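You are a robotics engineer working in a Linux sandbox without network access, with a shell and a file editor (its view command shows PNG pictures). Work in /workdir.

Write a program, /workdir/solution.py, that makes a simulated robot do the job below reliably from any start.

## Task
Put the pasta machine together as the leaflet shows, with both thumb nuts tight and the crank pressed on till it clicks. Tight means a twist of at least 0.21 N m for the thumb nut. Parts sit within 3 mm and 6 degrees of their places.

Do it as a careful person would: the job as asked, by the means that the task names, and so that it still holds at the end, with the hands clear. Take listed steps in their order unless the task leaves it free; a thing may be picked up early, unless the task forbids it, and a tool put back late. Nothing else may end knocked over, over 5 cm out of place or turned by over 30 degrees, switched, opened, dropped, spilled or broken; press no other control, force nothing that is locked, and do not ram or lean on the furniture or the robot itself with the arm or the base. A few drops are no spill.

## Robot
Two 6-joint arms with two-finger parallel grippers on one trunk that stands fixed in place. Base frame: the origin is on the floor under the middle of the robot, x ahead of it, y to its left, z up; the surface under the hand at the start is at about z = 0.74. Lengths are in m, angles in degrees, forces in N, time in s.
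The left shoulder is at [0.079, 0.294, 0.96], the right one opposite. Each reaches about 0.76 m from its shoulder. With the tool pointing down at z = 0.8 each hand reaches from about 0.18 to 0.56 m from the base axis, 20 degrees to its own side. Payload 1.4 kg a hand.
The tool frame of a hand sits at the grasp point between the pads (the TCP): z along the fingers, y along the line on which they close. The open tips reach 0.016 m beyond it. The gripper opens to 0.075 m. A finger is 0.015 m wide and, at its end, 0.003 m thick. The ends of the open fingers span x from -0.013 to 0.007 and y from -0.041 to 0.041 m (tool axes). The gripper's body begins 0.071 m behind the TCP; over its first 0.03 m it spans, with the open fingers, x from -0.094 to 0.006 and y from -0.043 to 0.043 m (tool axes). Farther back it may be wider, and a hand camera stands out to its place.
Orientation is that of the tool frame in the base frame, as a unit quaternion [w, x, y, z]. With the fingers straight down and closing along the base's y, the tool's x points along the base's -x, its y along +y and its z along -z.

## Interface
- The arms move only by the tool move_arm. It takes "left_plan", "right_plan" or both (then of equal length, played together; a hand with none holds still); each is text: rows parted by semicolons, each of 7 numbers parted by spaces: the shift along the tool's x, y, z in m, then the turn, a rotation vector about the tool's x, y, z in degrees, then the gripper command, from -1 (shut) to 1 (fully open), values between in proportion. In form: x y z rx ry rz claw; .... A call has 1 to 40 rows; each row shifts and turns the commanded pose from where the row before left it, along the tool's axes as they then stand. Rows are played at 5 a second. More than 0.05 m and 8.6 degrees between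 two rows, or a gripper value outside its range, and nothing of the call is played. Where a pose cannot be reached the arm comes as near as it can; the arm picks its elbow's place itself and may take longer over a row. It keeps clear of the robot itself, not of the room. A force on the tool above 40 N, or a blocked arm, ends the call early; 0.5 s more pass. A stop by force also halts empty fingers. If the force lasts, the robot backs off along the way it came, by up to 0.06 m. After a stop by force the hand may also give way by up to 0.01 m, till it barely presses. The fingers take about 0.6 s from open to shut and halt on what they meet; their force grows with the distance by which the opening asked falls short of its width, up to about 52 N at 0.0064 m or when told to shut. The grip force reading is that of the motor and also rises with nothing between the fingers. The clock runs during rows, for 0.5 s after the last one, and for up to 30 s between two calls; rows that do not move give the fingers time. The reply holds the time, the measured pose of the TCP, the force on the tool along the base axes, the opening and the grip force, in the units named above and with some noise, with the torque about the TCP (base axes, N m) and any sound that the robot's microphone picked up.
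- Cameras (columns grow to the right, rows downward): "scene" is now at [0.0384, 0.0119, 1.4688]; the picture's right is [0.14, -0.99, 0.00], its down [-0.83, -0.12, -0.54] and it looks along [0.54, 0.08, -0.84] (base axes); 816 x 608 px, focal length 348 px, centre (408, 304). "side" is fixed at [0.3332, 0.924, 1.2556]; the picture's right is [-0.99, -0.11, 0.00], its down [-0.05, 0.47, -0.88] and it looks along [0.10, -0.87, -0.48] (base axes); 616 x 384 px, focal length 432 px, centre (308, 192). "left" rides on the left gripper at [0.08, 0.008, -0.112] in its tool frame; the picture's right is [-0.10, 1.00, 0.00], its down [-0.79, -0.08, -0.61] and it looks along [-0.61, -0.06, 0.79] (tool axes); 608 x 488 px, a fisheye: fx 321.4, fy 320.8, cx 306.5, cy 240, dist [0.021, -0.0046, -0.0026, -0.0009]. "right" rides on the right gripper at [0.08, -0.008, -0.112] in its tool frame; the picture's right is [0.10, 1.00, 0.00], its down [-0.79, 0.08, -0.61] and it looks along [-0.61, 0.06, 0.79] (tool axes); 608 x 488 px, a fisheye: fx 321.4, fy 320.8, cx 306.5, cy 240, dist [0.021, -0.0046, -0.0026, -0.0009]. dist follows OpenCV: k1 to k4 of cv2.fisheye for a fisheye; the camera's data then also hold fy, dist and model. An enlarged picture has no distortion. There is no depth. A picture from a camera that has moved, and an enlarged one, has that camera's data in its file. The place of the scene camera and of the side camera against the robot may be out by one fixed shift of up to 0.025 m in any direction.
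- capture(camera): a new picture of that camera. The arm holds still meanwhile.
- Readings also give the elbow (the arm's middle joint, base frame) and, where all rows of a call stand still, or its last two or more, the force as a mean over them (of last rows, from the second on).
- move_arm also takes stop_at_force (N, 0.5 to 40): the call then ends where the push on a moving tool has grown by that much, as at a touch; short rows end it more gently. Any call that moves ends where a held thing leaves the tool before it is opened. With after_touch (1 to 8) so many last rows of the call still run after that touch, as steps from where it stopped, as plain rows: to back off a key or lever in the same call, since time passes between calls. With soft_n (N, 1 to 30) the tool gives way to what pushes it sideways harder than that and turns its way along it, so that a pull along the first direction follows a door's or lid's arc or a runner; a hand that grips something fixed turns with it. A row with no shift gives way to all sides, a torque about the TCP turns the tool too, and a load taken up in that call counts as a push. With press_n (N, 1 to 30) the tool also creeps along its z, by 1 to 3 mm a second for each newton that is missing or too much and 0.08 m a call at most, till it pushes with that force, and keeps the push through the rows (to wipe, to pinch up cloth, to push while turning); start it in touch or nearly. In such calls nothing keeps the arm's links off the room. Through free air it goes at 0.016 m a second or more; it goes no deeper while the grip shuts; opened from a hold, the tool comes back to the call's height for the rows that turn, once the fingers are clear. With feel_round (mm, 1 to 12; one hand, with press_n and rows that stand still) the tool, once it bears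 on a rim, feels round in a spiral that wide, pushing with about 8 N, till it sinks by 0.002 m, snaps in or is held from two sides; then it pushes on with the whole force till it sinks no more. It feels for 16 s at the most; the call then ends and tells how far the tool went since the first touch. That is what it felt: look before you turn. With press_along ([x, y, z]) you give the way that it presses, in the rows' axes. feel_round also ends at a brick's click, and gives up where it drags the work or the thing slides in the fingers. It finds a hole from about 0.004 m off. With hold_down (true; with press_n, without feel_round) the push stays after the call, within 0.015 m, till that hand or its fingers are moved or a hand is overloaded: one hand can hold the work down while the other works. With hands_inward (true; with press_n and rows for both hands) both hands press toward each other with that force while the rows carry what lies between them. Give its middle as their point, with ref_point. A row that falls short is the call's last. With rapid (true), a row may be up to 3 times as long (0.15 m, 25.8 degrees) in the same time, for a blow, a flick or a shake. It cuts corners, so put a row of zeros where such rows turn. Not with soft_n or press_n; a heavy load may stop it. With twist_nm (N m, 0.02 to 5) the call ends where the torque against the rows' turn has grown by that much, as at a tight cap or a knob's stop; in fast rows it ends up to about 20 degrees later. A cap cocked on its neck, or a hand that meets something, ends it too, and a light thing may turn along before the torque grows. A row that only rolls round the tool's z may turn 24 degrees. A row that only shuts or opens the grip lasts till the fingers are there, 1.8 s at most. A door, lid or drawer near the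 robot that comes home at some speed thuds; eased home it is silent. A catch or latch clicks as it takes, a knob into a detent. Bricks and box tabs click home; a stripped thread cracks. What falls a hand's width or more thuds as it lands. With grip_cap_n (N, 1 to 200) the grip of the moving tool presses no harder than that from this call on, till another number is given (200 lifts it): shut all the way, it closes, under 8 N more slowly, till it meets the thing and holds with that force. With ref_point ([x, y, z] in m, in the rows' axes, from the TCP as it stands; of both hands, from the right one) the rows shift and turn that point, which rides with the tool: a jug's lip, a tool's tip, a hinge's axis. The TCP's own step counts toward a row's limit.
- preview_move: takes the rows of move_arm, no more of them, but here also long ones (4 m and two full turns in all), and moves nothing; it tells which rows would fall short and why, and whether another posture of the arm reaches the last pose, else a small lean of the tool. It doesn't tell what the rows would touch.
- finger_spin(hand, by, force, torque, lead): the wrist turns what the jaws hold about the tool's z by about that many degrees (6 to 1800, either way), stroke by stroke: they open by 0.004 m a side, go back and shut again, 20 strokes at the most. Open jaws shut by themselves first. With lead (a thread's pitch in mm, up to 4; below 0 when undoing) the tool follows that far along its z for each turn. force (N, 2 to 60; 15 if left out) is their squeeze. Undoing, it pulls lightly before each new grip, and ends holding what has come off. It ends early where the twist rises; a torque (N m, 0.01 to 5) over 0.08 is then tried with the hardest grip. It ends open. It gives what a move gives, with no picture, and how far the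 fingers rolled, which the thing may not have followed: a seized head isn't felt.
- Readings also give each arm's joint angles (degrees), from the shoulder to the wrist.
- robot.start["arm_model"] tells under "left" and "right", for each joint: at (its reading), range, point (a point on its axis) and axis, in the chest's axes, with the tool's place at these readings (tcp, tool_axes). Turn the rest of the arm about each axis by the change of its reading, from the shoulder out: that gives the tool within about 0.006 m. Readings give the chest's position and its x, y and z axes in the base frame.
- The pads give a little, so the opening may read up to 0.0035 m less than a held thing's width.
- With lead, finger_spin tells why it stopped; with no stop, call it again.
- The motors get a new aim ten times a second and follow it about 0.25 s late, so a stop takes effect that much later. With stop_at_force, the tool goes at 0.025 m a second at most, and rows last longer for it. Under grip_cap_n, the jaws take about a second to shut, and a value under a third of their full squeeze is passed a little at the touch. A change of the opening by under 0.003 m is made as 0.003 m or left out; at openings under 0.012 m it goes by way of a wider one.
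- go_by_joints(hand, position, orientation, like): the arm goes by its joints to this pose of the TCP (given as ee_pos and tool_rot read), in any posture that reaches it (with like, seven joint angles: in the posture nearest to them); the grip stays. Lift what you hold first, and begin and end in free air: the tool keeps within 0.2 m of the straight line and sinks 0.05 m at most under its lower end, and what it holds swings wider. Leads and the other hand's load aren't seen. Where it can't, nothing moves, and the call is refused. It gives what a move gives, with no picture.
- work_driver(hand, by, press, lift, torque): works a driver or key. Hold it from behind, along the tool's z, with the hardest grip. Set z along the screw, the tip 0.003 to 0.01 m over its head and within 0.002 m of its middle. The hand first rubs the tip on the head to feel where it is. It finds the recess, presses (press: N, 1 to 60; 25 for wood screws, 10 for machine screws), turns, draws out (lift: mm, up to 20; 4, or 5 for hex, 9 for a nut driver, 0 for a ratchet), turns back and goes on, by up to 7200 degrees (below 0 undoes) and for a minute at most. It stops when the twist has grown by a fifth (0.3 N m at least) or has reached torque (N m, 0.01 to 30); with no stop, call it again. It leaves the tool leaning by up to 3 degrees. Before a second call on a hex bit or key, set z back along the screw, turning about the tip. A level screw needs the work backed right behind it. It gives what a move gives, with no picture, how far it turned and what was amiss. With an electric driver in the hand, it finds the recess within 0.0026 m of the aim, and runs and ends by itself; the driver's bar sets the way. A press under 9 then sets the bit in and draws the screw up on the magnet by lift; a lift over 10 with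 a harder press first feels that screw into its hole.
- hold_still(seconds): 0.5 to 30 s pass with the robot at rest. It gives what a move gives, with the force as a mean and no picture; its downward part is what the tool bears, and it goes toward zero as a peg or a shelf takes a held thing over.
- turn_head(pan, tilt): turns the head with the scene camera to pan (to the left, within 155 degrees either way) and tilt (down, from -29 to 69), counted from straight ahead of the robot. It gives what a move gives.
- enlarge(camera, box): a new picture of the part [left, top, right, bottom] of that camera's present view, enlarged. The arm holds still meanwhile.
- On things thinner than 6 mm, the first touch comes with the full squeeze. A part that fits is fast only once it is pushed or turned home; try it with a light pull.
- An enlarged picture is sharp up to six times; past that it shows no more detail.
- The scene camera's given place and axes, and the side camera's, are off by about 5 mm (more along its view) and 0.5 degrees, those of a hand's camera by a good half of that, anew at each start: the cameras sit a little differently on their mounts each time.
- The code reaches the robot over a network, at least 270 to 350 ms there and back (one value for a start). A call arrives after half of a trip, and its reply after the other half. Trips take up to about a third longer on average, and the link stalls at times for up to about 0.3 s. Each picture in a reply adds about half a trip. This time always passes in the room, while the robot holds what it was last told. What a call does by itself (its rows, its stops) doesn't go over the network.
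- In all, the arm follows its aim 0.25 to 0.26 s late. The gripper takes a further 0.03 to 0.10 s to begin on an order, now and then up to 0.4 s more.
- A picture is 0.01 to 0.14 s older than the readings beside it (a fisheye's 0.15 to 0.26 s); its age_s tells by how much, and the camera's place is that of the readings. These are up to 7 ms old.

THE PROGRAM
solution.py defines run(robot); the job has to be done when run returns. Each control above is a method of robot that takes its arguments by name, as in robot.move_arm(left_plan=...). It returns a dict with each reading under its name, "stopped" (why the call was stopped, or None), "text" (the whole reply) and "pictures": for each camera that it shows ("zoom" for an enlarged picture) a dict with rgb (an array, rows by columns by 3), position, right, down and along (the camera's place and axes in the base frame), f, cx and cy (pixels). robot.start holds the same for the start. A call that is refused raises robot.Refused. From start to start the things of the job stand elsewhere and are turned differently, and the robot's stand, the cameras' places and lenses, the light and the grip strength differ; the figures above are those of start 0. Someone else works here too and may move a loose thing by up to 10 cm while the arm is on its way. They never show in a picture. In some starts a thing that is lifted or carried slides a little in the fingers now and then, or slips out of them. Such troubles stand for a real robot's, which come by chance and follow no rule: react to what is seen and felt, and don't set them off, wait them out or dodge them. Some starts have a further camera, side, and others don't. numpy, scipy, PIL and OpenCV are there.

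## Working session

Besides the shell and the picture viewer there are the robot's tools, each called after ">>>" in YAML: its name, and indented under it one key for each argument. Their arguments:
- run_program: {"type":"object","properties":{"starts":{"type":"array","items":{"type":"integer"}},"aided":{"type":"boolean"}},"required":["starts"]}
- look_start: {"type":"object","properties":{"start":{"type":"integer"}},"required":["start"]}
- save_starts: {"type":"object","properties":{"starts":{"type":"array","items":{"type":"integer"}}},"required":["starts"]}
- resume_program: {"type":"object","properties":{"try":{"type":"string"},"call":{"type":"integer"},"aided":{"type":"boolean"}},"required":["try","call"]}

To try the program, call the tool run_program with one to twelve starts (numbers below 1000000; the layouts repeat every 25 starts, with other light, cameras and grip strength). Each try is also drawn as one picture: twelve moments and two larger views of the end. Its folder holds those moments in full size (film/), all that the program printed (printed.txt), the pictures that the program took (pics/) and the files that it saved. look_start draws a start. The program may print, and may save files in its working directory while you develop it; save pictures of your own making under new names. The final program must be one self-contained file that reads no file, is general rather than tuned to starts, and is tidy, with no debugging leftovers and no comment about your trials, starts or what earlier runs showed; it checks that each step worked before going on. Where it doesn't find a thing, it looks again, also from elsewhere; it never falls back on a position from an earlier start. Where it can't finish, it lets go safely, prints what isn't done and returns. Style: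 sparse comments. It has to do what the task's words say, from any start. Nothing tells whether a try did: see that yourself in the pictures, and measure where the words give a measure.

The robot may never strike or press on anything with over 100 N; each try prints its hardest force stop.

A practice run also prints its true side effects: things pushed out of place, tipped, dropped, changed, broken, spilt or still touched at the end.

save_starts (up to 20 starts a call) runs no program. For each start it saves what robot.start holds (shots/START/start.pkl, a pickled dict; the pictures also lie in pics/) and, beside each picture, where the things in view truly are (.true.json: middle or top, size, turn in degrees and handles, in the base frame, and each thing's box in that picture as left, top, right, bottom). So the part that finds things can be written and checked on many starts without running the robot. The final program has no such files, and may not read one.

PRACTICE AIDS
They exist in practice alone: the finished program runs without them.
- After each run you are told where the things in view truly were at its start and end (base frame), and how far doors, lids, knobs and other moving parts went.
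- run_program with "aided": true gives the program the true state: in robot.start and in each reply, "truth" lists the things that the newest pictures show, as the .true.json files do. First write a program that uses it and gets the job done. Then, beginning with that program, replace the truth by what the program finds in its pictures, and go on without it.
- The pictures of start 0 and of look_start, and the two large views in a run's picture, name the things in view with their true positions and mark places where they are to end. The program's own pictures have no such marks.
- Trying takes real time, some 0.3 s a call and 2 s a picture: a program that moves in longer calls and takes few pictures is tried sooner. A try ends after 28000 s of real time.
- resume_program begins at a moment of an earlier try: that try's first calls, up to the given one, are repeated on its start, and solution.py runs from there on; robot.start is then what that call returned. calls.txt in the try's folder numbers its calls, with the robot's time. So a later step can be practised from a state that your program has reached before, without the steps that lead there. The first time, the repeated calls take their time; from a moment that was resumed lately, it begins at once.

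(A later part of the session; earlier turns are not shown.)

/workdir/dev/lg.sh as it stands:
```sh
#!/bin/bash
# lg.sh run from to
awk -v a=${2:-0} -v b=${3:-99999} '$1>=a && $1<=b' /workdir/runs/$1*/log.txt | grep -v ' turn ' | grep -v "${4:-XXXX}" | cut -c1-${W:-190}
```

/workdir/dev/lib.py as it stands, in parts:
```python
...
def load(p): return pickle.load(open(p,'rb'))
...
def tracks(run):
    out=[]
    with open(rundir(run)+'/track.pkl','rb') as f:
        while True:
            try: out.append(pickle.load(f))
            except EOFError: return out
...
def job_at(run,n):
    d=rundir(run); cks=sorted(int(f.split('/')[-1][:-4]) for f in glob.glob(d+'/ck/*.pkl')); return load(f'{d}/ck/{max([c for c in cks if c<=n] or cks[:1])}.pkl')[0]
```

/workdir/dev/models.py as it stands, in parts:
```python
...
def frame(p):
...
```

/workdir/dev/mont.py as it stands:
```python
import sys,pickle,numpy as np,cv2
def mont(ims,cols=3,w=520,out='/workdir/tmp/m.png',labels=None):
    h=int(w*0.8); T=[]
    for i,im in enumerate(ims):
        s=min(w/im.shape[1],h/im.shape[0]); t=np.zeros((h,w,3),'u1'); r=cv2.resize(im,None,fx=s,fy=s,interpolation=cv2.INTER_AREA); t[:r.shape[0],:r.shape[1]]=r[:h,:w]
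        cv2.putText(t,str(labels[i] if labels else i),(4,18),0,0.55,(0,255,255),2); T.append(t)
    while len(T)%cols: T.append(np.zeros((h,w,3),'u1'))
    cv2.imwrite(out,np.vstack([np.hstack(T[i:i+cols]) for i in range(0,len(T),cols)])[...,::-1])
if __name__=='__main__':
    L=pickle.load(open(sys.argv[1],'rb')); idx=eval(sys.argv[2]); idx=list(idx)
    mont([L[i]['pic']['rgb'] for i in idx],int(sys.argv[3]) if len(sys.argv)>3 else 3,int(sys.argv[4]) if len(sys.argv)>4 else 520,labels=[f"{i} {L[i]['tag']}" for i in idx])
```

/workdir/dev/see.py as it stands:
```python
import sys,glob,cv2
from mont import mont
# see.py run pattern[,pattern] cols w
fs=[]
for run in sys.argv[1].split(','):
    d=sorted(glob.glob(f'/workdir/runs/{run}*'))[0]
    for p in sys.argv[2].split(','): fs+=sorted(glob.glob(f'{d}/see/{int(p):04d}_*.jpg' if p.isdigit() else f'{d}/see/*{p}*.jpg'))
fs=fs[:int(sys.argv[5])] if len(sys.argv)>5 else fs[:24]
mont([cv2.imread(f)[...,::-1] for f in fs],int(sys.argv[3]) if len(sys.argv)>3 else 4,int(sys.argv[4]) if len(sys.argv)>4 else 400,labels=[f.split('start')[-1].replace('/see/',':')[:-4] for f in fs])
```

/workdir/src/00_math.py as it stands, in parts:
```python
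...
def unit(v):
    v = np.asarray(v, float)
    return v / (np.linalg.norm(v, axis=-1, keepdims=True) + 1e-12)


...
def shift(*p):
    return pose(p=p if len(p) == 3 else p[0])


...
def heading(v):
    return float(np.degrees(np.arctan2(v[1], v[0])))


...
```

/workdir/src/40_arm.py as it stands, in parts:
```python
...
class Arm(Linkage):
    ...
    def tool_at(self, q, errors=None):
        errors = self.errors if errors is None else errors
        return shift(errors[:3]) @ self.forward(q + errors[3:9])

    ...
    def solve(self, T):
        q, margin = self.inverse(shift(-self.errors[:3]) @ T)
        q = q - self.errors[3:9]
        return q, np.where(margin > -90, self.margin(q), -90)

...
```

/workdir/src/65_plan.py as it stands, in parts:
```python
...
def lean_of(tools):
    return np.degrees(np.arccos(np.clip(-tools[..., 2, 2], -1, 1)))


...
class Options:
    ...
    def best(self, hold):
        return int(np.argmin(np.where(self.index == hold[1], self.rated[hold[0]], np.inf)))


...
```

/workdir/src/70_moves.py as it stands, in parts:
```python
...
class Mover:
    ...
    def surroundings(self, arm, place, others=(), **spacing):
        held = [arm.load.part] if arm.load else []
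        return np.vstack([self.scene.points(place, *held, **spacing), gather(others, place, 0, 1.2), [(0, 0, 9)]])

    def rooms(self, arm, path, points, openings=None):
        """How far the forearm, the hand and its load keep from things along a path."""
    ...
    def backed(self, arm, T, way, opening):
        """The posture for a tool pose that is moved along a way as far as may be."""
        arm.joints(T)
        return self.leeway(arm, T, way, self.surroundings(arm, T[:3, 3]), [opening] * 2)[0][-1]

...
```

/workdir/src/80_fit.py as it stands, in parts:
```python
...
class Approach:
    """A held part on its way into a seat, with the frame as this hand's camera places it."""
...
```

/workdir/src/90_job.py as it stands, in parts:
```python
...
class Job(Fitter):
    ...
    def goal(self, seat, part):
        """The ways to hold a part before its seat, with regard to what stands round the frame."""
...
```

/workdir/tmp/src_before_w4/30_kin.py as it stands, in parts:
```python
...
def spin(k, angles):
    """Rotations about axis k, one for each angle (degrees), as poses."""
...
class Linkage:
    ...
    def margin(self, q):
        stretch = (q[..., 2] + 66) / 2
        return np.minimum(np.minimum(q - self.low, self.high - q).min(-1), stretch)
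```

View /workdir/tmp/m.png

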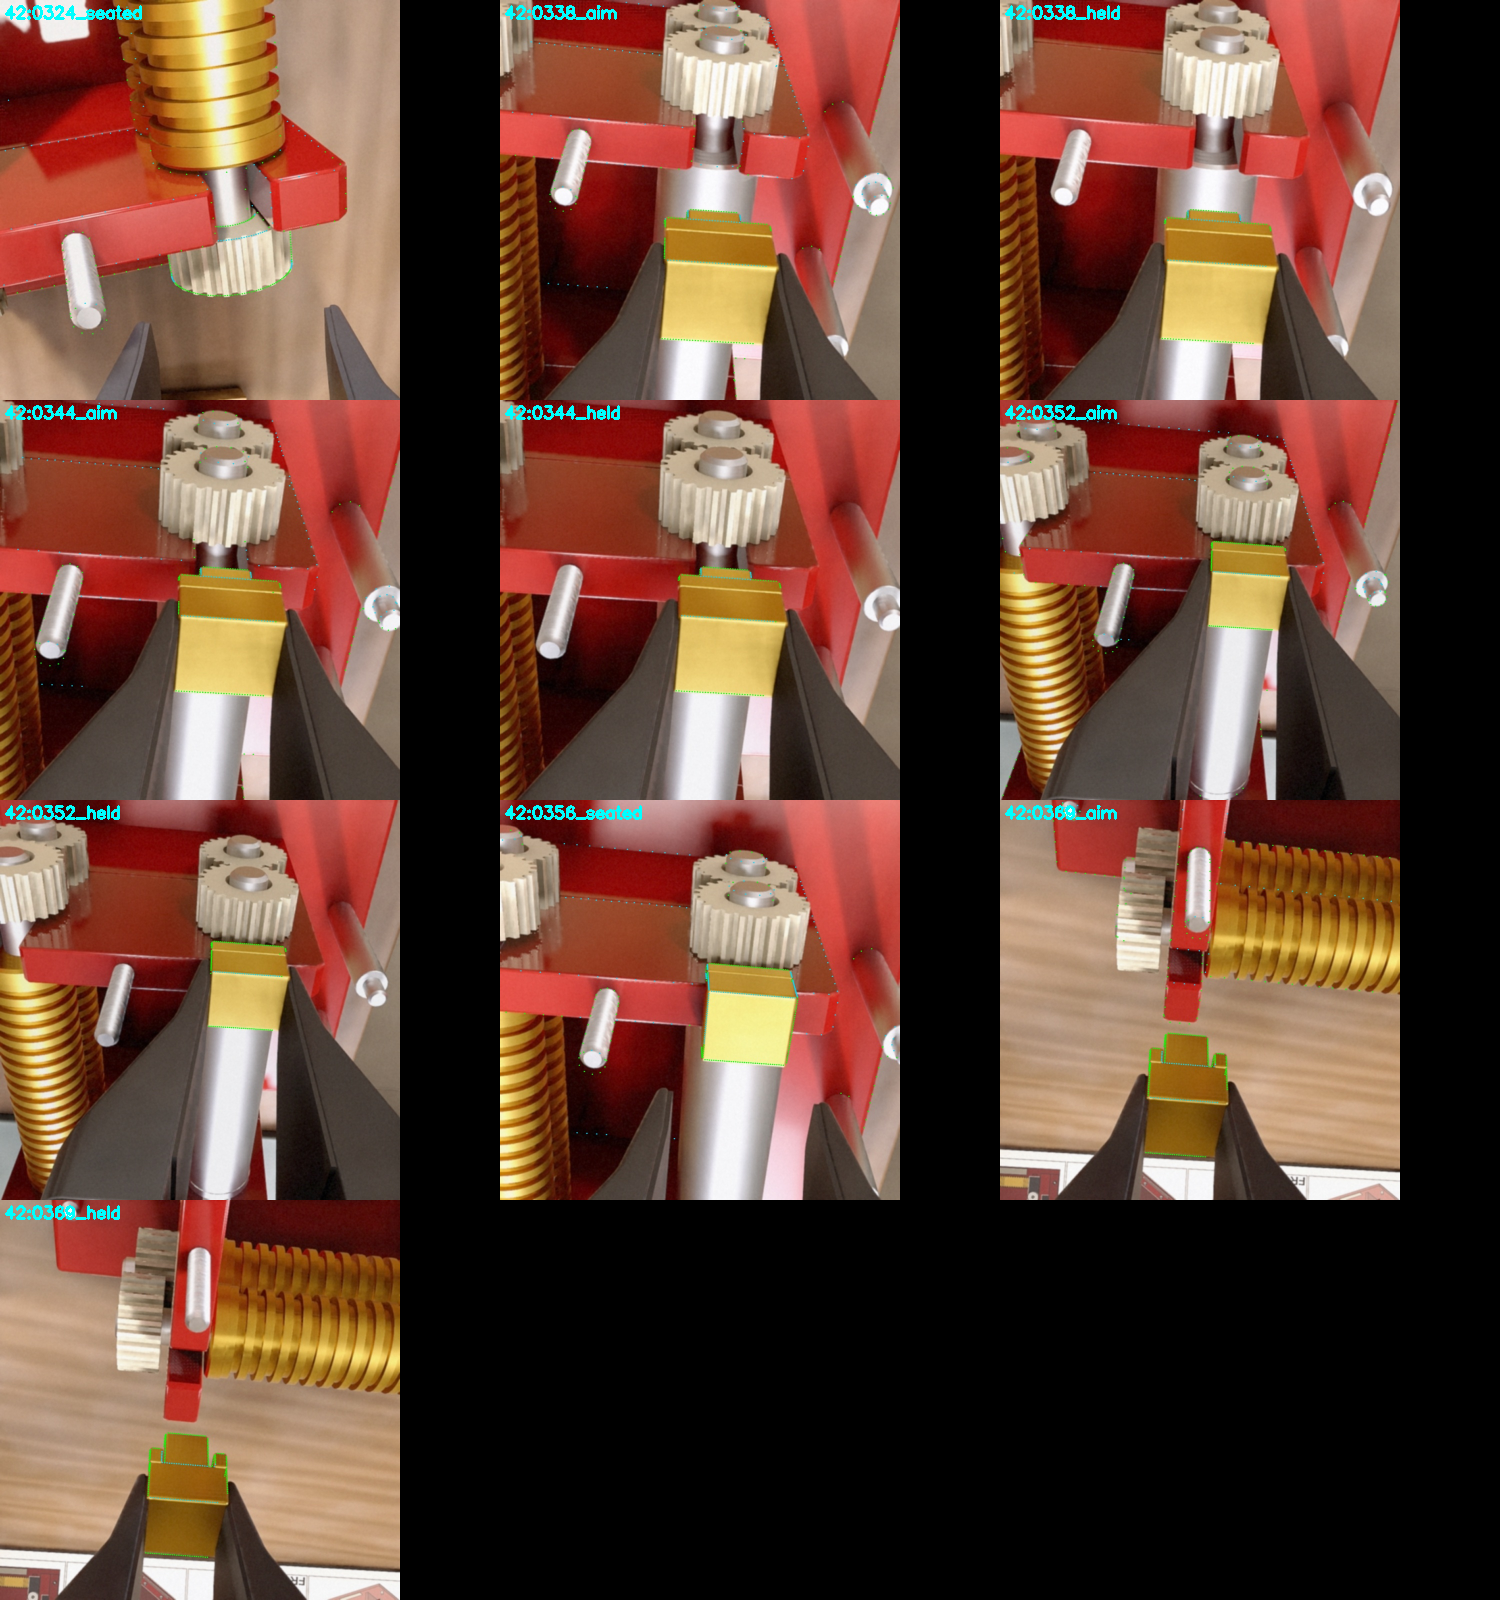

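```bash
cd /workdir; W=130 dev/lg.sh 039_start39 417 482 | grep -v " way " | head -60; rm -f tmp/m.png; cd dev; python3 see.py 039_start39 '0475_aim,0480_aim,0488_aim,0509_aim,0516_held' 3 500
```

```text
417 SURVEY [409.88 -58.40] -105.76 guar0.67 feed0.94 keep0.88 keep0.54 bloc0.83 cran0.32 nut0.66 nut0.51
417 plan back gear side block [0.28 -0.24 0.75] 12.13 (0 11) False
422 SEE spot block 0.81 0.82 [-1.25 -3.34 3.59] 1.91
426 at grip [-0.91 -0.11 0.20] [-0.25 0.65 -0.35 0.31 -0.35 -0.65]
427 gripped 21.40 22.00 [-1.86 -0.14 0.13]
429 lifted 21.40 [-0.28 0.06 -0.51 0.02 -0.30 -0.70] [-0.30 -2.90 -2.30]
430 SEE held block 0.80 [-0.21 -0.52 -5.06] [-0.19 -0.70 -0.38] 1.00 1
430 MARK taken t=759 real=938 cpu=128
434 SEE held block 0.66 [0.29 -0.00 -0.38] [-0.20 -0.07 0.38] 1.00 0.50
434 SEE aim 0.53 [-1.44 1.18 -2.09] [-0.52 -0.04 -0.17]
436 hover 20.95 [-0.22 -0.37 0.00] [-0.51 0.23 0.22 -0.57 -0.17 -0.45]
437 SEE held block 0.63 [0.26 0.09 -0.42] [0.40 -0.02 0.03] 1.00 0.50
437 SEE aim 0.53 [0.03 -0.20 -0.23] [-0.02 0.03 0.04]
437 MARK hover t=772 real=955 cpu=130
438 peck 0 8.00 -> 10.98 [-0.00 0.00 0.00] [2.75 -0.42 0.00] [0.28 -0.18 -0.31]
439 peck 0 -5.00 -> 8.45 [-0.00 0.00 0.00] [4.42 0.04 0.00] [0.52 -1.23 -0.41]
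440 peck 1 1.45 -> 8.58 [0.46 0.42 0.00] [2.91 -0.23 0.00] [-0.11 -0.63 0.14]
441 shove 8.26 [2.25 0.05 0.00]
442 peck 2 1.26 -> 4.10 [-0.08 -0.87 0.00] [0.73 -0.85 0.00] [-0.04 -0.45 -0.18]
443 shove 3.57 [0.36 -0.69 0.00]
444 peck 2 -5.00 -> 4.05 [-0.08 -0.87 0.00] [0.41 -0.49 0.00] [0.11 -0.92 0.11]
445 shove 3.58 [0.01 -0.50 0.00]
446 peck 3 -3.42 -> 3.79 [-0.65 0.85 0.00] [-0.69 -0.22 0.00] [-0.22 -0.57 -0.57]
447 shove 3.72 [-1.03 -0.26 0.00]
448 SEE held block 0.59 [0.15 -0.02 -0.24] [-0.00 -0.03 -0.00] 1.00 0.50
448 SEE aim 0.55 [-0.57 0.48 -0.92] [0.35 -0.05 0.15]
448 level 4.77 [-0.78 0.46 0.00]
449 peck 4 -2.23 -> 5.36 [1.22 -0.22 -0.00] [1.24 0.19 0.00] [-0.43 -1.10 0.43]
450 peck 5 -1.64 -> 5.19 [-1.17 -0.74 0.00] [-0.15 0.16 0.00] [0.54 -1.18 0.39]
451 shove 4.69 [-1.36 0.62 0.00]
452 peck 6 -2.31 -> 5.27 [0.39 1.47 0.00] [-0.69 0.52 0.00] [0.11 -0.75 -0.58]
453 peck 7 -1.73 -> 5.65 [0.76 -1.46 -0.00] [1.30 0.37 0.00] [0.00 -0.37 -0.55]
454 shove 4.78 [1.00 -0.13 0.00]
455 SEE held block 0.55 [0.15 -0.03 -0.20] [0.19 0.03 0.10] 1.00 0.50
455 SEE aim 0.55 [-0.61 -0.55 -0.10] [-0.11 0.02 -0.21]
455 level 5.01 [0.30 0.34 0.00]
456 peck 8 -1.99 -> 5.98 [-1.65 0.60 0.00] [-0.68 1.27 0.00] [0.36 -1.06 0.55]
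457 peck 9 -1.02 -> 6.58 [1.72 0.71 0.00] [1.42 0.78 0.00] [0.46 -0.46 0.07]
458 shove 5.72 [0.64 0.88 0.00]
459 peck 10 -1.28 -> 5.80 [-0.83 -1.78 0.00] [-0.71 0.46 0.00] [0.96 -0.57 -0.76]
460 peck 11 -1.20 -> 5.61 [-0.61 1.96 0.00] [-1.30 1.03 0.00] [0.07 -0.65 -0.04]
461 shove 4.98 [-2.16 1.08 0.00]
462 SEE held block 0.60 [0.08 -0.05 -0.14] [0.04 -0.07 0.17] 1.00 0.50
462 SEE aim 0.54 [1.06 0.87 -0.01] [0.02 0.10 0.16]
462 level 5.06 [-1.05 0.34 0.00]
463 peck 12 -1.94 -> 6.10 [1.86 -1.08 -0.00] [1.60 0.11 0.00] [0.38 -0.84 0.93]
464 peck 13 -0.90 -> 9.02 [-2.18 -0.48 0.00] [-1.21 -0.13 0.00] [0.77 -0.95 -0.21]
465 shove 8.26 [-1.73 0.03 0.00]
466 peck 14 1.26 -> 5.87 [1.34 1.90 0.00] [0.78 0.19 0.00] [0.19 -0.11 -1.42]
467 peck 15 -1.13 -> 6.20 [0.31 -2.38 -0.00] [-0.51 -0.20 0.00] [0.93 -0.51 0.61]
468 shove 4.83 [-0.59 0.04 0.00]
469 SEE held block 0.56 [-0.01 0.02 0.01] [0.17 -0.01 0.04] 1.00 0.50
469 SEE aim 0.53 [-0.45 -0.49 -0.20] [0.08 -0.05 -0.08]
469 level 5.02 [-1.19 0.32 0.00]
470 peck 16 -1.98 -> 5.18 [-1.90 1.60 0.00] [-0.68 0.44 0.00] [0.40 -0.92 0.82]
475 SEE held block 0.62 [-0.07 -0.07 0.20] [-0.06 0.18 0.26] 1.00 0.50
475 SEE aim 0.54 [0.49 -0.53 0.68] [-0.24 0.07 -0.06]
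479 hover 20.64 [0.06 -0.15 0.00] [-0.47 0.14 0.84 -0.92 -0.22 -0.51]
480 SEE held block 0.64 [0.06 0.02 -0.20] [0.31 -0.22 -0.03] 1.00 0.50
480 SEE aim 0.54 [-0.26 -0.22 0.05] [-0.03 -0.03 -0.03]
```

View /workdir/tmp/m.png

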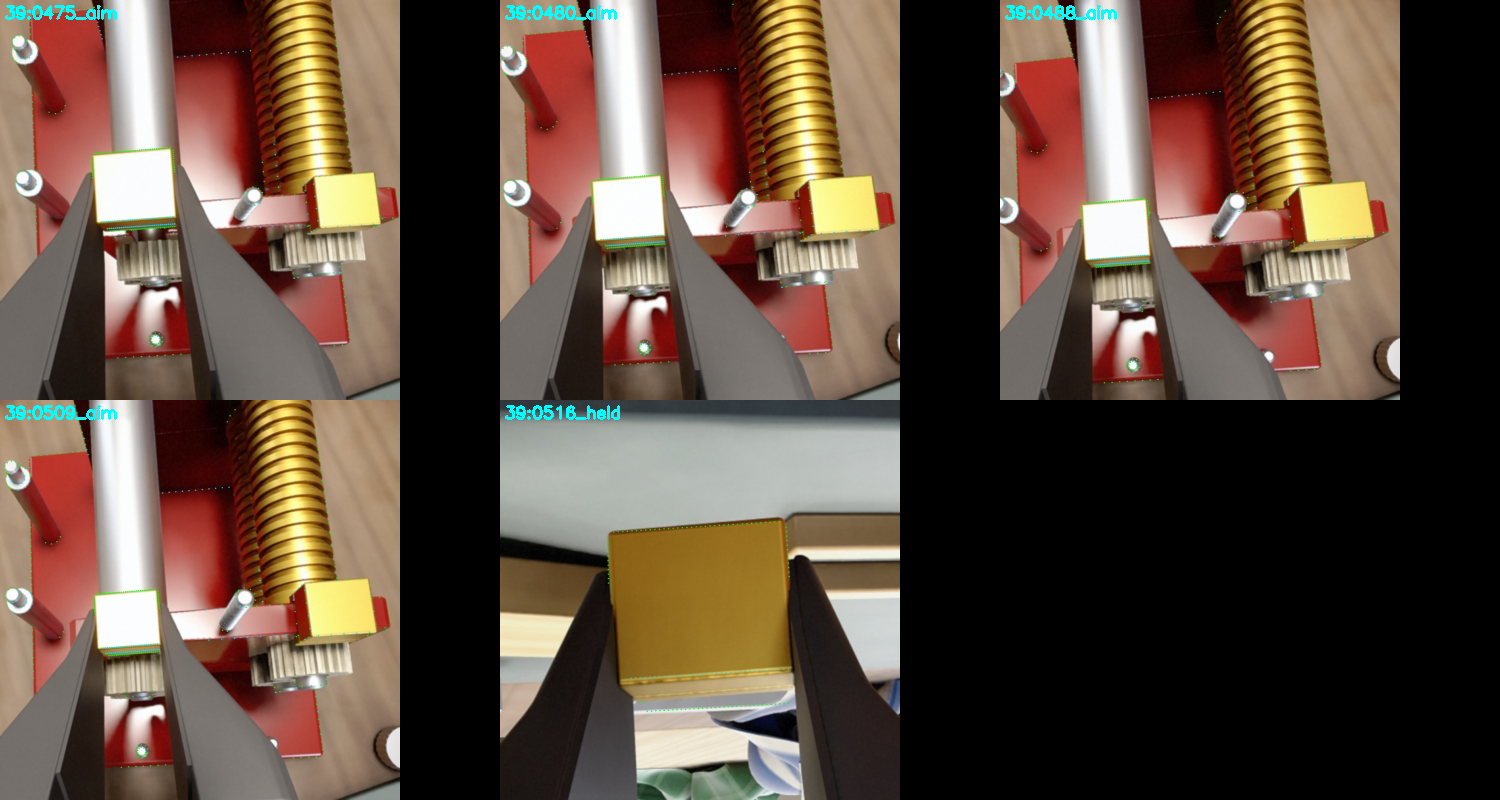

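```bash
cd /workdir; cat > /tmp/a.py <<'E'
import re,glob,numpy as np,collections
R=collections.defaultdict(list)
for d in sorted(glob.glob('/workdir/runs/039_*')):
    for l in open(d+'/log.txt'):
        m=re.match(r'(\d+) SEE seated (.*?) ([\d.e-]+) \[(.*?)\] \[(.*?)\] (\S+)',l)
        if m:
            k=m[2].split()[-1]; t=np.array(m[4].split(),float); r=np.array(m[5].split(),float)
            R[k].append((d[-2:]+':'+m[1],float(m[3]),*t,*r))
for k,v in R.items():
    if k in('nut','crank'): continue
    a=np.array([x[1:] for x in v]); ok=a[:,0]>.33
    print(k,len(v),'sup',np.percentile(a[:,0],[5,25,50]).round(2),'med',np.median(a[ok,1:],0).round(1),'p90',np.percentile(np.abs(a[ok,1:]-np.median(a[ok,1:],0)),90,axis=0).round(1))
    for x in v:
        if x[1]<=.4 or np.abs(x[5:7]).max()>3: print('    ',x[0],np.round(x[1:],2).tolist())
E
python3 /tmp/a.py; W=140 dev/lg.sh 039_start35 815 826 | head -12;  W=140 dev/lg.sh 039_start37 423 436; W=140 dev/lg.sh 039_start37 528 535;  W=140 dev/lg.sh 039_start42 945 958;  W=140 dev/lg.sh 039_start39 401 408
```

```text
roller 33 sup [0.37 0.41 0.46] med [-0.1 -0.1 -0.7  0.  -0.1 -0. ] p90 [1.3 0.6 1.  0.  0.6 0.3]
     35:109 [0.4, -0.93, 0.14, -0.73, 0.0, -0.57, -0.17]
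     35:225 [0.4, -1.44, -0.64, -0.02, -0.0, -0.28, -0.04]
     37:129 [0.31, 0.98, 0.44, 0.32, 0.0, -0.05, 0.15]
     37:131 [0.39, -0.05, 0.14, -0.92, -0.0, 0.49, -0.25]
     39:156 [0.39, 0.42, 0.45, 0.17, 0.0, -0.03, 0.22]
     40:133 [0.4, 0.56, 0.13, -1.1, 0.0, -0.69, 0.57]
     40:288 [0.39, -0.84, -0.13, -0.05, -0.0, 0.31, -0.14]
     42:121 [0.35, 1.4, -0.18, -1.83, 0.0, -0.49, 0.17]
gear 40 sup [0.38 0.46 0.54] med [ 0.3 -0.   0.1  0.   1.   0.1] p90 [0.6 0.5 1.  0.  0.6 0.6]
     37:190 [0.38, 0.28, 0.04, -0.86, 0.0, 1.5, 0.24]
     42:178 [0.32, 0.74, 0.18, 0.37, 0.0, 1.23, 0.28]
     42:180 [0.4, 0.7, 0.15, -0.49, 0.0, 1.19, 0.33]
     42:208 [0.4, 0.38, 0.3, -0.67, -0.0, 0.75, 0.13]
     42:299 [0.39, 0.13, 0.43, -0.84, 0.0, 1.1, -0.61]
     47:172 [0.0, 0.0, 0.0, -0.0, 0.0, 0.0, -0.0]
block 33 sup [0.53 0.59 0.66] med [-0.1  0.   1.  -0.3 -0.   0. ] p90 [1.2 2.2 2.7 2.3 1.9 0.8]
     36:340 [0.34, 1.58, -4.43, 4.3, -0.67, 3.79, -0.65]
     36:450 [0.53, -1.94, 0.16, -0.0, -1.26, -6.17, -0.03]
keeper 16 sup [0.65 0.7  0.74] med [ 0.  -0.1  0.4 -0.1 -0.1 -0.1] p90 [0.6 1.5 1.3 0.5 0.2 0.5]
     36:523 [0.66, -0.4, 0.23, -3.12, 8.93, -0.19, 0.14]
table 9 sup [0.74 0.78 0.78] med [ 0.3 -0.6  1.   0.3  0.4 -0.2] p90 [0.6 0.7 2.1 0.5 1.2 0.9]
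guard 9 sup [0.58 0.6  0.66] med [-0.6 -0.1 -0.3  0.   0.8  0.3] p90 [2.2 0.9 1.5 0.4 1.1 0.8]
820 at grip [0.39 1.11 1.25] [-0.18 0.03 -0.65 0.49 0.18 -0.40]
821 gripped 13.40 13.40 [0.31 0.92 0.83]
822 lifted 13.40 [-0.18 0.10 -0.63 0.51 0.14 -0.40] [-6.30 0.80 -4.20]
823 SEE held guard 0.67 [-1.54 0.24 1.71] [0.28 0.21 -0.16] 1.00 1
823 MARK taken t=1542 real=2091 cpu=163
823 way right 1 33.28 1 6.28 6.28 -10.94 1
823 SETBACK no free way for the right arm
823 way right 1 33.28 1 34.12 34.12 9.28 0
825 SEE held guard 0.68 [-0.02 -0.02 0.04] [0.01 0.00 0.00] 1.00 0.50
423 SEE seated front gear side block 0.79 [-0.36 1.45 1.39] [2.01 -0.02 0.54] 0.67
423 MARK front gear side block t=751 real=1015 cpu=164
423 plan front crank side block [0.37 -0.20 0.76] 2.51 (0 138) False
423 way right 3 29.50 1 42.07 42.07 5.00 0
424 way left 1 42.07 1 29.11 29.11 1.89 2
428 SEE spot block 0.71 0.71 [-0.47 -0.30 5.33] 1.82
434 SETBACK the left arm was stopped: something is in its way
434 way left 6 26.65 1 42.07 42.07 5.00 1
530 SEE seated gear side keeper 0.76 [0.00 0.75 1.13] [-0.09 -0.02 -0.47] 0.97
530 MARK gear side keeper t=939 real=1222 cpu=194
530 plan crank side keeper [0.60 -0.18 0.76] 17.33 (1 43) False
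530 way right 1 29.50 1 30.00 30.00 4.32 2
533 SETBACK the right arm was stopped: something is in its way
533 way right 1 29.65 1 42.07 42.07 5.00 1
946 at grip [0.40 0.55 0.41] [0.10 0.21 0.25 -0.25 0.28 0.19]
947 gripped 13.70 13.40 [-3.94 2.95 -3.91]
948 lifted 13.70 [0.10 0.19 0.28 -0.36 0.19 0.19] [-2.30 0.10 -2.00]
949 SEE held guard 0.61 [6.19 2.89 -8.85] [-1.75 18.18 0.48] 1.00 1
949 MARK taken t=1763 real=2386 cpu=230
949 way right 1 28.92 13 6.28 25.70 2.13 0
953 SEE held guard 0.59 [-0.15 -0.07 -0.31] [0.38 0.19 -0.04] 1.00 0.50
953 SEE aim 0.70 [1.68 -1.21 -0.88] [0.47 0.01 -0.09]
956 SETBACK the right arm was stopped: something is in its way
956 way right 6 24.84 1 33.30 33.30 3.00 0
958 SEE held guard 0.60 [0.09 -0.28 0.31] [0.07 -0.30 -0.04] 1.00 0.50
401 SEE seated front gear side block 0.69 [-0.07 -1.34 1.48] [-2.37 0.09 0.25] 0.79
401 MARK front gear side block t=687 real=872 cpu=111
401 plan back gear side block [0.22 -0.24 0.75] 8.07 (0 11) False
401 way right 1 28.16 1 42.07 42.07 5.00 1
402 way left 1 42.07 11 6.32 24.62 3.00 1
406 SETBACK the left arm was stopped: left hand out of reach, approached as far as the arm can
406 way left 11 24.64 1 42.07 42.07 5.00 1
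```

```bash
cd /workdir/dev; cat > /tmp/a.py <<'E'
from lib import *
np.set_printoptions(precision=1,suppress=True,linewidth=170)
for r,a,b in ((37,428,434),(37,531,533),(42,952,956),(39,403,406)):
    print(r)
    for t in tracks(f'039_start{r}'):
        if a<=t['n']<=b: print(' ',t['n'],t['name'][0],'q',t['q'],'cmd-read',t['cmd']-t['read'],'sag',t['sag'],'p',t['pose'][:3,3]*1e3,'F',t['w'][:3])
    os.system(f"sed -n '{a},{b}p' /workdir/runs/039_start{r}/raw.txt | cut -c1-200 | grep -i 'stop\|reach'")
job=job_at('039_start37',428); print(job.arms[0].low,job.arms[0].high,job.arms[1].low,job.arms[1].high)
E
PYTHONPATH=$PYTHONPATH:. python3 /tmp/a.py 2>&1 | grep -v Warn; cat ../src/30_kin.py | sed -n 25,71p
```

```text
  os.system(f"sed -n '{a},{b}p' /workdir/runs/039_start{r}/raw.txt | cut -c1-200 | grep -i 'stop\|reach'")
37
  429 l q [-58.2  56.7 -27.3  28.6  -5.5   1. ] cmd-read [ 0.1  1.  -0.3  0.  -0.3  0.1] sag [ 0.   0.7 -0.2  0.2  0.   0.1] p [ 368.7 -180.1  802.9] F [-0.6  2.7 -0.1]
  430 l q [-58.4  56.8 -26.4  27.7  -5.7   0.7] cmd-read [-0.2  0.9 -0.7  0.2 -0.2 -0.1] sag [-0.   0.7 -0.1 -0.2 -0.  -0. ] p [ 366.  -180.5  798.8] F [ 2.  -4.6  0.2]
  431 l q [-58.5  56.9 -27.8  28.5  -5.6   1.2] cmd-read [-0.1  0.8 -0.5  0.4  0.2 -0.1] sag [-0.   0.7 -0.9  0.4  0.   0.1] p [ 368.  -183.3  804.1] F [-1.   1.5 -0.4]
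  432 l q [-58.5  61.8 -32.3  28.1  -5.7   0.3] cmd-read [-0.3  0.5  0.1  0.   0.3 -0.1] sag [ 0.1  0.7 -0.3  0.2 -0.  -0.3] p [ 373.  -193.5  783.5] F [ 4.3 -8.2 -1. ]
  433 l q [-58.5  61.8 -31.   27.8  -5.4   0.7] cmd-read [-0.1 -0.2 -0.2  0.4  0.1  0.3] sag [0.  0.3 0.3 0.2 0.1 0.1] p [ 370.7 -188.4  776.7] F [ 3.2 -5.3 -0.4]
  434 l q [-58.6  61.8 -31.   27.8  -5.4   0.6] cmd-read [-0.   0.4 -0.1  0.   0.2 -0. ] sag [ 0.1  0.7 -0.3  0.2 -0.  -0.3] p [ 369.4 -188.7  776.3] F [ 2.9 -4.6 -2. ]
Traceback (most recent call last):
  File "/tmp/a.py", line 7, in <module>
    os.system(f"sed -n '{a},{b}p' /workdir/runs/039_start{r}/raw.txt | cut -c1-200 | grep -i 'stop\|reach'")
    ^^
NameError: name 'os' is not defined. Did you forget to import 'os'?
        self.low, self.high = np.sort([self.from_listed(ends) for ends in np.array(model["range"]).T], axis=0)
        self.links = [shift(self.base), shift(self.SHOULDER, 0, 0), shift(0, 0, self.UPPER),
                      shift(self.FORE[0], 0, self.FORE[1]), shift(self.WRIST, 0, 0), np.eye(4)]
        self.tool = turn(Y, 90) @ shift(self.TCP)

    def from_listed(self, angles):
        return (np.asarray(angles)[self.LISTED] - self.zeros) * self.signs

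    def chain(self, q):
        frames = [np.eye(4)]
        for i, (link, k) in enumerate(zip(self.links, self.AXES)):
            frames.append(frames[-1] @ link @ spin(k, q[..., i]))
        return frames[1:]

    def forward(self, q):
        return self.chain(q)[-1] @ self.tool

    def deflection(self, q, force, point):
        """How far the joints' commands must lead for the hand to exert a force at a point (tool axes)."""
        frames = self.chain(q)
        place = (frames[-1] @ self.tool @ np.r_[point, 1])[..., :3]
        torques = [(M[..., :3, k] * np.cross(place - M[..., :3, 3], force)).sum(-1) for M, k in zip(frames, self.AXES)]
        return np.stack(torques, -1) / self.STIFFNESS

    def inverse(self, T):
        """Joint angles for tool poses, and how many degrees they keep from the joints' ends."""
        wrist = T[..., :3, 3] - T[..., :3, :3] @ self.TCP - self.base
        swung = np.degrees(np.arctan2(wrist[..., 1], wrist[..., 0]))
        R = spin(2, -swung)[..., :3, :3] @ T[..., :3, :3]
        y, z = R[..., 1], R[..., 2]
        pitch = np.arctan2(-z[..., 2], z[..., 0])
        out = np.hypot(wrist[..., 0], wrist[..., 1]) - self.SHOULDER - self.WRIST * np.cos(pitch)
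        up = wrist[..., 2] + self.WRIST * np.sin(pitch)
        span, fore = np.hypot(out, up), np.hypot(*self.FORE)
        cosine = (self.UPPER ** 2 + span ** 2 - fore ** 2) / (2 * self.UPPER * span)
        shoulder = np.arctan2(out, up) - np.arccos(np.clip(cosine, -1, 1))
        slope = (np.arctan2(self.UPPER * np.cos(shoulder) - up, out - self.UPPER * np.sin(shoulder))
                 + np.arctan2(self.FORE[1], self.FORE[0]))
        top = np.stack([np.sin(pitch), 0 * pitch, np.cos(pitch)], -1)
        roll = np.arctan2((y * top).sum(-1), (y * np.cross(top, z)).sum(-1))
        angles = [shoulder, slope - shoulder, pitch - slope, np.arcsin(np.clip(z[..., 1], -1, 1)), roll]
        q = wrap(np.stack([swung, *np.degrees(angles)], -1))
        return q, np.where(cosine < 1, self.margin(q), -90)

    def margin(self, q):
        stretch = (q[..., 2] + 66) / 2
        return np.minimum(np.minimum(q - self.low, self.high - q).min(-1), stretch)
```

```bash
cd /workdir/dev; sed -i 's/^from lib import \*/from lib import *\nimport os/; s/(37,428,434),//' /tmp/a.py; PYTHONPATH=$PYTHONPATH:. python3 -W ignore /tmp/a.py; rm -f ../tmp/m.png; python3 see.py 039_start37 0428,0530 2 600;  W=140 ./lg.sh 039_start37 434 470 | grep -v " way "| head -14
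```

```text
952 move_arm {'right_plan': 1} | time=1771.2 right joints allow a turn about the tool's z of=[180.0, -60.0] stops so far=1, the hardest at 40 N
954 move_arm {'right_plan': 2} | time=1773.7 right joints allow a turn about the tool's z of=[180.0, -60.0] stops so far=1, the hardest at 40 N
955 move_arm {'right_plan': 1} | time=1774.7 right joints allow a turn about the tool's z of=[180.0, -60.0] stops so far=1, the hardest at 40 N
956 move_arm {'right_plan': 1} | time=1775.7 right joints allow a turn about the tool's z of=[180.0, -60.0] stops so far=1, the hardest at 40 N
405 move_arm {'left_plan': 10} | time=705.8 left hand out of reach, approached as far as the arm can=row 10 (row 10: the arm would meet the robot's body; short by 0.005 m and 0.0 degrees) left joints 
37
  531 r q [ 26.5  77.  -66.8  81.9 -45.5  99.5] cmd-read [-0.1 -2.2  5.2 -3.  -0.2 -0. ] sag [ 0.  -0.3  0.2 -0.  -0.2 -0. ] p [ 583.7 -131.3  813.9] F [ 5.4  3.4 -1.2]
  532 r q [ 26.8  74.7 -63.3  79.2 -45.1  99.4] cmd-read [ 0.2 -2.6  5.1 -3.  -0.  -0.5] sag [ 0.1 -2.4  3.2 -2.8 -0.  -0.2] p [ 585.6 -126.9  817.9] F [-5.  -2.8  0.8]
  533 r q [ 26.9  76.4 -68.7  82.1 -45.1  99.4] cmd-read [ 0.1 -2.1  5.8 -3.1  0.1 -0.2] sag [ 0.  -0.3  0.2 -0.  -0.2 -0. ] p [ 588.9 -124.   827.2] F [-1.4 -0.8  0.2]
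42
  952 r q [ 28.7  12.   14.3  32.9  39.3 -55.7] cmd-read [ 0.3  0.6 -1.1 -0.8  1.   0.2] sag [ 0.2  0.7 -0.5 -0.3  0.3  0.3] p [383.2 -40.9 945.3] F [-2.   0.1 -1.9]
  954 r q [ 27.6  12.8  17.2  27.9  42.1 -56.5] cmd-read [ 0.1  1.5  0.4 -1.1 -0.6 -0.3] sag [ 0.1  0.7 -0.6 -0.1  0.4  0.2] p [387.6 -39.8 933.7] F [-0.2 -1.5  6.4]
  955 r q [ 27.6  13.   17.3  27.8  41.8 -56.5] cmd-read [ 0.5  2.3  1.4 -1.1 -2.3 -0.4] sag [ 0.2  1.6  0.5 -0.2 -1.2  0. ] p [387.7 -40.  932.4] F [-0.8 -3.4 10. ]
  956 r q [ 27.6  12.7  17.1  28.   42.2 -56.6] cmd-read [ 0.4  0.8 -0.5 -1.   0.2  0. ] sag [ 0.1  0.7 -0.6 -0.1  0.4  0.2] p [387.4 -39.1 935. ] F [-1.2 -0.5 -2.9]
39
  403 l q [-65.4  27.3   4.2  19.5 -24.   29.9] cmd-read [-0.2  0.8  0.1 -0.8 -0.3 -0.1] sag [ 0.2 -0.4  0.5 -0.4  0.4  0.1] p [ 235.5 -175.   907. ] F [-2.4  3.5 -0.2]
  404 l q [-65.4  28.2   4.3  18.7 -24.4  29.5] cmd-read [-0.3  0.8 -0.1 -0.2 -0.4 -0.5] sag [ 0.1  0.6  0.4 -0.6 -0.1 -0.3] p [ 234.7 -176.4  900.2] F [-3.   4.8 -0.7]
  405 l q [-65.6  38.2  12.5   1.5 -24.6  29.2] cmd-read [-0.1  1.3  0.4 -1.4 -0.3 -0.2] sag [-0.   0.6  0.1  0.  -0.2 -0.3] p [ 231.1 -174.5  803.4] F [-1.1  0.7  0.8]
  406 l q [-65.6  38.2  12.7   1.5 -24.5  29.6] cmd-read [-0.1  0.6 -0.1 -0.  -0.3 -0.7] sag [-0.   0.6  0.1  0.  -0.2 -0.3] p [ 231.2 -173.4  802.4] F [ 0.  -1.7  0.9]
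[-173.  -88.  -88.  -88.  -88. -118.] [148. 118.  85.  88.  88. 118.] [-148.  -88.  -88.  -88.  -88. -118.] [173. 118.  85.  88.  88. 118.]
434 SETBACK the left arm was stopped: something is in its way
449 SURVEY [382.26 117.73] 102.55 guar0.65 feed0.97 keep0.86 keep0.80 bloc0.87 bloc0.81 cran0.37 nut0.73 nut0.61
449 plan front crank side block [0.37 -0.20 0.77] 6.48 (0 138) False
452 SEE spot block 0.79 0.79 [-0.74 1.06 -0.31] 0.85
455 at grip [-0.69 0.10 0.23] [0.14 0.30 0.35 -0.06 0.18 0.11]
456 gripped 18.70 19.00 [-0.56 0.05 0.19]
458 lifted 18.70 [0.14 -0.15 -0.27 0.01 0.15 0.02] [-3.80 5.40 -0.50]
459 SEE held block 0.79 [-1.31 -0.25 0.33] [0.06 -1.29 0.33] 1.00 1
459 MARK taken t=827 real=1088 cpu=181
462 SEE held block 0.72 [-0.14 -0.10 0.33] [-0.25 -0.36 -0.07] 1.00 0.50
462 SEE aim 0.51 [0.79 1.10 -1.90] [0.26 -0.36 0.02]
466 hover 21.10 [-2.16 0.58 0.00] [-0.21 0.02 0.06 -0.15 0.57 -0.28]
467 SEE held block 0.68 [0.77 0.17 -1.12] [0.07 0.63 0.12] 0.93 0.37
467 SEE aim 0.48 [0.66 0.31 1.16] [0.01 0.08 0.22]
```

View /workdir/tmp/m.png

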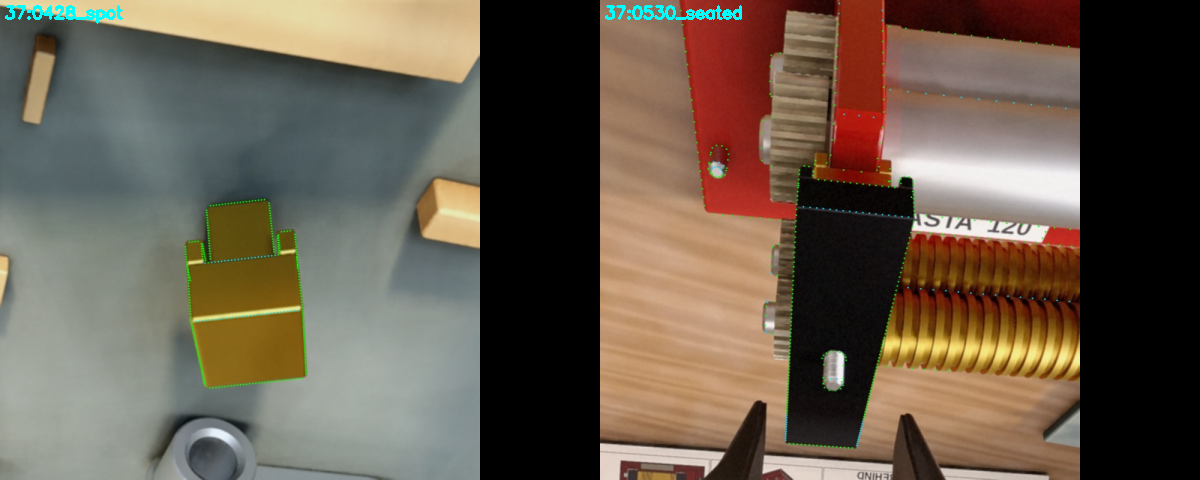

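```bash
cd /workdir/dev; cat > /tmp/a.py <<'E'
from lib import *
np.set_printoptions(precision=0,suppress=True,linewidth=170)
job=job_at('039_start35',823); arm=job.arms[1]; part=arm.load.part; seat=job.steps[8][1]
g=job.goal(seat,part); o=g.best((1,arm.load.grip)); ap=Approach(job,arm,seat,o); print(g.rated[1][o],lean_of(g.tools[o]))
q=job.backed(arm,ap.aim(seat.entry+.014),.025*Z,arm.opening); T=arm.tool_at(q); print(q,arm.margin(q),T[:3,3]*1e3,(inv(ap.frame)@T)[:3].round(1).tolist(),job.scene.frame[:3,3]*1e3,heading(job.scene.frame[:3,0]))
pts=job.surroundings(arm,T[:3,3],far=.45); sideways = spin(2, np.arange(0, 360, 45))[:, :3, 0]
for way in unit([Z, -T[:3, 2], Z - T[:3, 2], *(sideways + 0.2 * Z)]):
    path,m=arm.solve(np.array([shift(way*t)@T for t in np.arange(0,.121,.01)])); print((way*10),'m',m[::3],'room',job.rooms(arm,path,pts)*1e3)
E
PYTHONPATH=$PYTHONPATH:. python3 -W ignore /tmp/a.py; W=120 ./lg.sh 039_start35 823 965 | grep "SETBACK\|plan\|MARK" | head -24
```

```text
823 MARK taken t=1542 real=2091 cpu=163
823 SETBACK no free way for the right arm
839 plan guard [0.54 -0.34 0.82] 4.78 (1 22) False
850 MARK taken t=1594 real=2149 cpu=179
850 SETBACK no free way for the right arm
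866 plan guard [0.54 -0.34 0.82] 8.78 (1 22) False
877 MARK taken t=1647 real=2204 cpu=195
877 SETBACK no free way for the right arm
893 plan guard [0.54 -0.34 0.82] 12.78 (1 22) False
903 MARK taken t=1698 real=2260 cpu=212
903 SETBACK no free way for the right arm
917 plan guard [0.55 -0.33 0.82] 13.91 (1 18) True
930 MARK taken t=1751 real=2318 cpu=228
938 MARK laid t=1769 real=2336 cpu=230
938 plan guard [0.42 0.23 0.82] 1.12 (0 28) False
948 MARK taken t=1793 real=2357 cpu=233
957 MARK hover t=1805 real=2371 cpu=234
965 MARK guard t=1818 real=2396 cpu=236
965 plan crank [0.43 -0.46 0.76] 1.30 (1 3) FalseTraceback (most recent call last):
  File "/tmp/a.py", line 3, in <module>
    job=job_at('039_start35',823); arm=job.arms[1]; part=arm.load.part; seat=job.steps[8][1]
                                                                             ~~~~~~~~~~~~^^^
IndexError: list index out of range
```

```bash
cd /workdir/dev; sed -i 's/job.steps\[8\]/job.steps[7]/' /tmp/a.py; PYTHONPATH=$PYTHONPATH:. python3 -W ignore /tmp/a.py
```

```text
0.6529428709365637 14.999999999985002
[ 40.  50. -51.  78.   9. -39.] 7.2995035520580025 [447.  10. 945.] [[1.0, -0.0, -0.3, -0.1], [-0.0, -1.0, -0.0, -0.0], [-0.3, 0.0, -1.0, 0.2]] [446. -70. 740.] -103.17505318744855
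[ 0.  0. 10.] m [  7. -90. -90. -90. -90.] room [ 6.  6.  6.  4.  2. -1. -2. -1. -1. -2. -2. -2. -3.]
[-1. -3. 10.] m [  7.   1. -90. -90. -90.] room [ 6.  6.  5.  2. -1. -1. -1. -2. -2. -3. -3. -3. -2.]
[-0. -1. 10.] m [  7. -90. -90. -90. -90.] room [ 6.  6.  6.  6.  2. -0. -1. -2. -2. -2. -3. -2. -3.]
[10.  0.  2.] m [  7. -90. -90. -90. -90.] room [ 6. -2. -2. -2. -1. -2. -1. -2. -1. -2. -2. -2. -2.]
[7. 7. 2.] m [  7. -90. -90. -90. -90.] room [ 6.  4.  7.  8. 10. 11. 13. 14. 15. 16. 17. 18. 19.]
[ 0. 10.  2.] m [  7. -90. -90. -90. -90.] room [ 6.  7. 14. 16. 19. 24. 28. 30. 30. 30. 30. 30. 30.]
[-7.  7.  2.] m [  7.   7.   6.   3. -90.] room [ 6.  1.  2.  7. 12. 20. 28. 30. 30. 31. 34. 38. 43.]
[-10.   0.   2.] m [ 7. 14. 19. 22. 23.] room [ 6. -2. -2. -2. -2. -1. -2. -2. -2. -2. -2. -2. -1.]
[-7. -7.  2.] m [ 7. 16. 21. 23. 24.] room [ 6.  1. -2. -2. -3. -3. -3. -3. -2. -2. -0. -1. -3.]
[ -0. -10.   2.] m [ 7. 13. 16. 16. 16.] room [ 6.  0. -1. -2. -3. -3. -3. -2. -3. -2. -2. -3. -3.]
[ 7. -7.  2.] m [  7.   3. -90. -90. -90.] room [ 6. -1. -2. -2. -3. -3. -3. -2. -3. -3. -3. -1. -2.]
```

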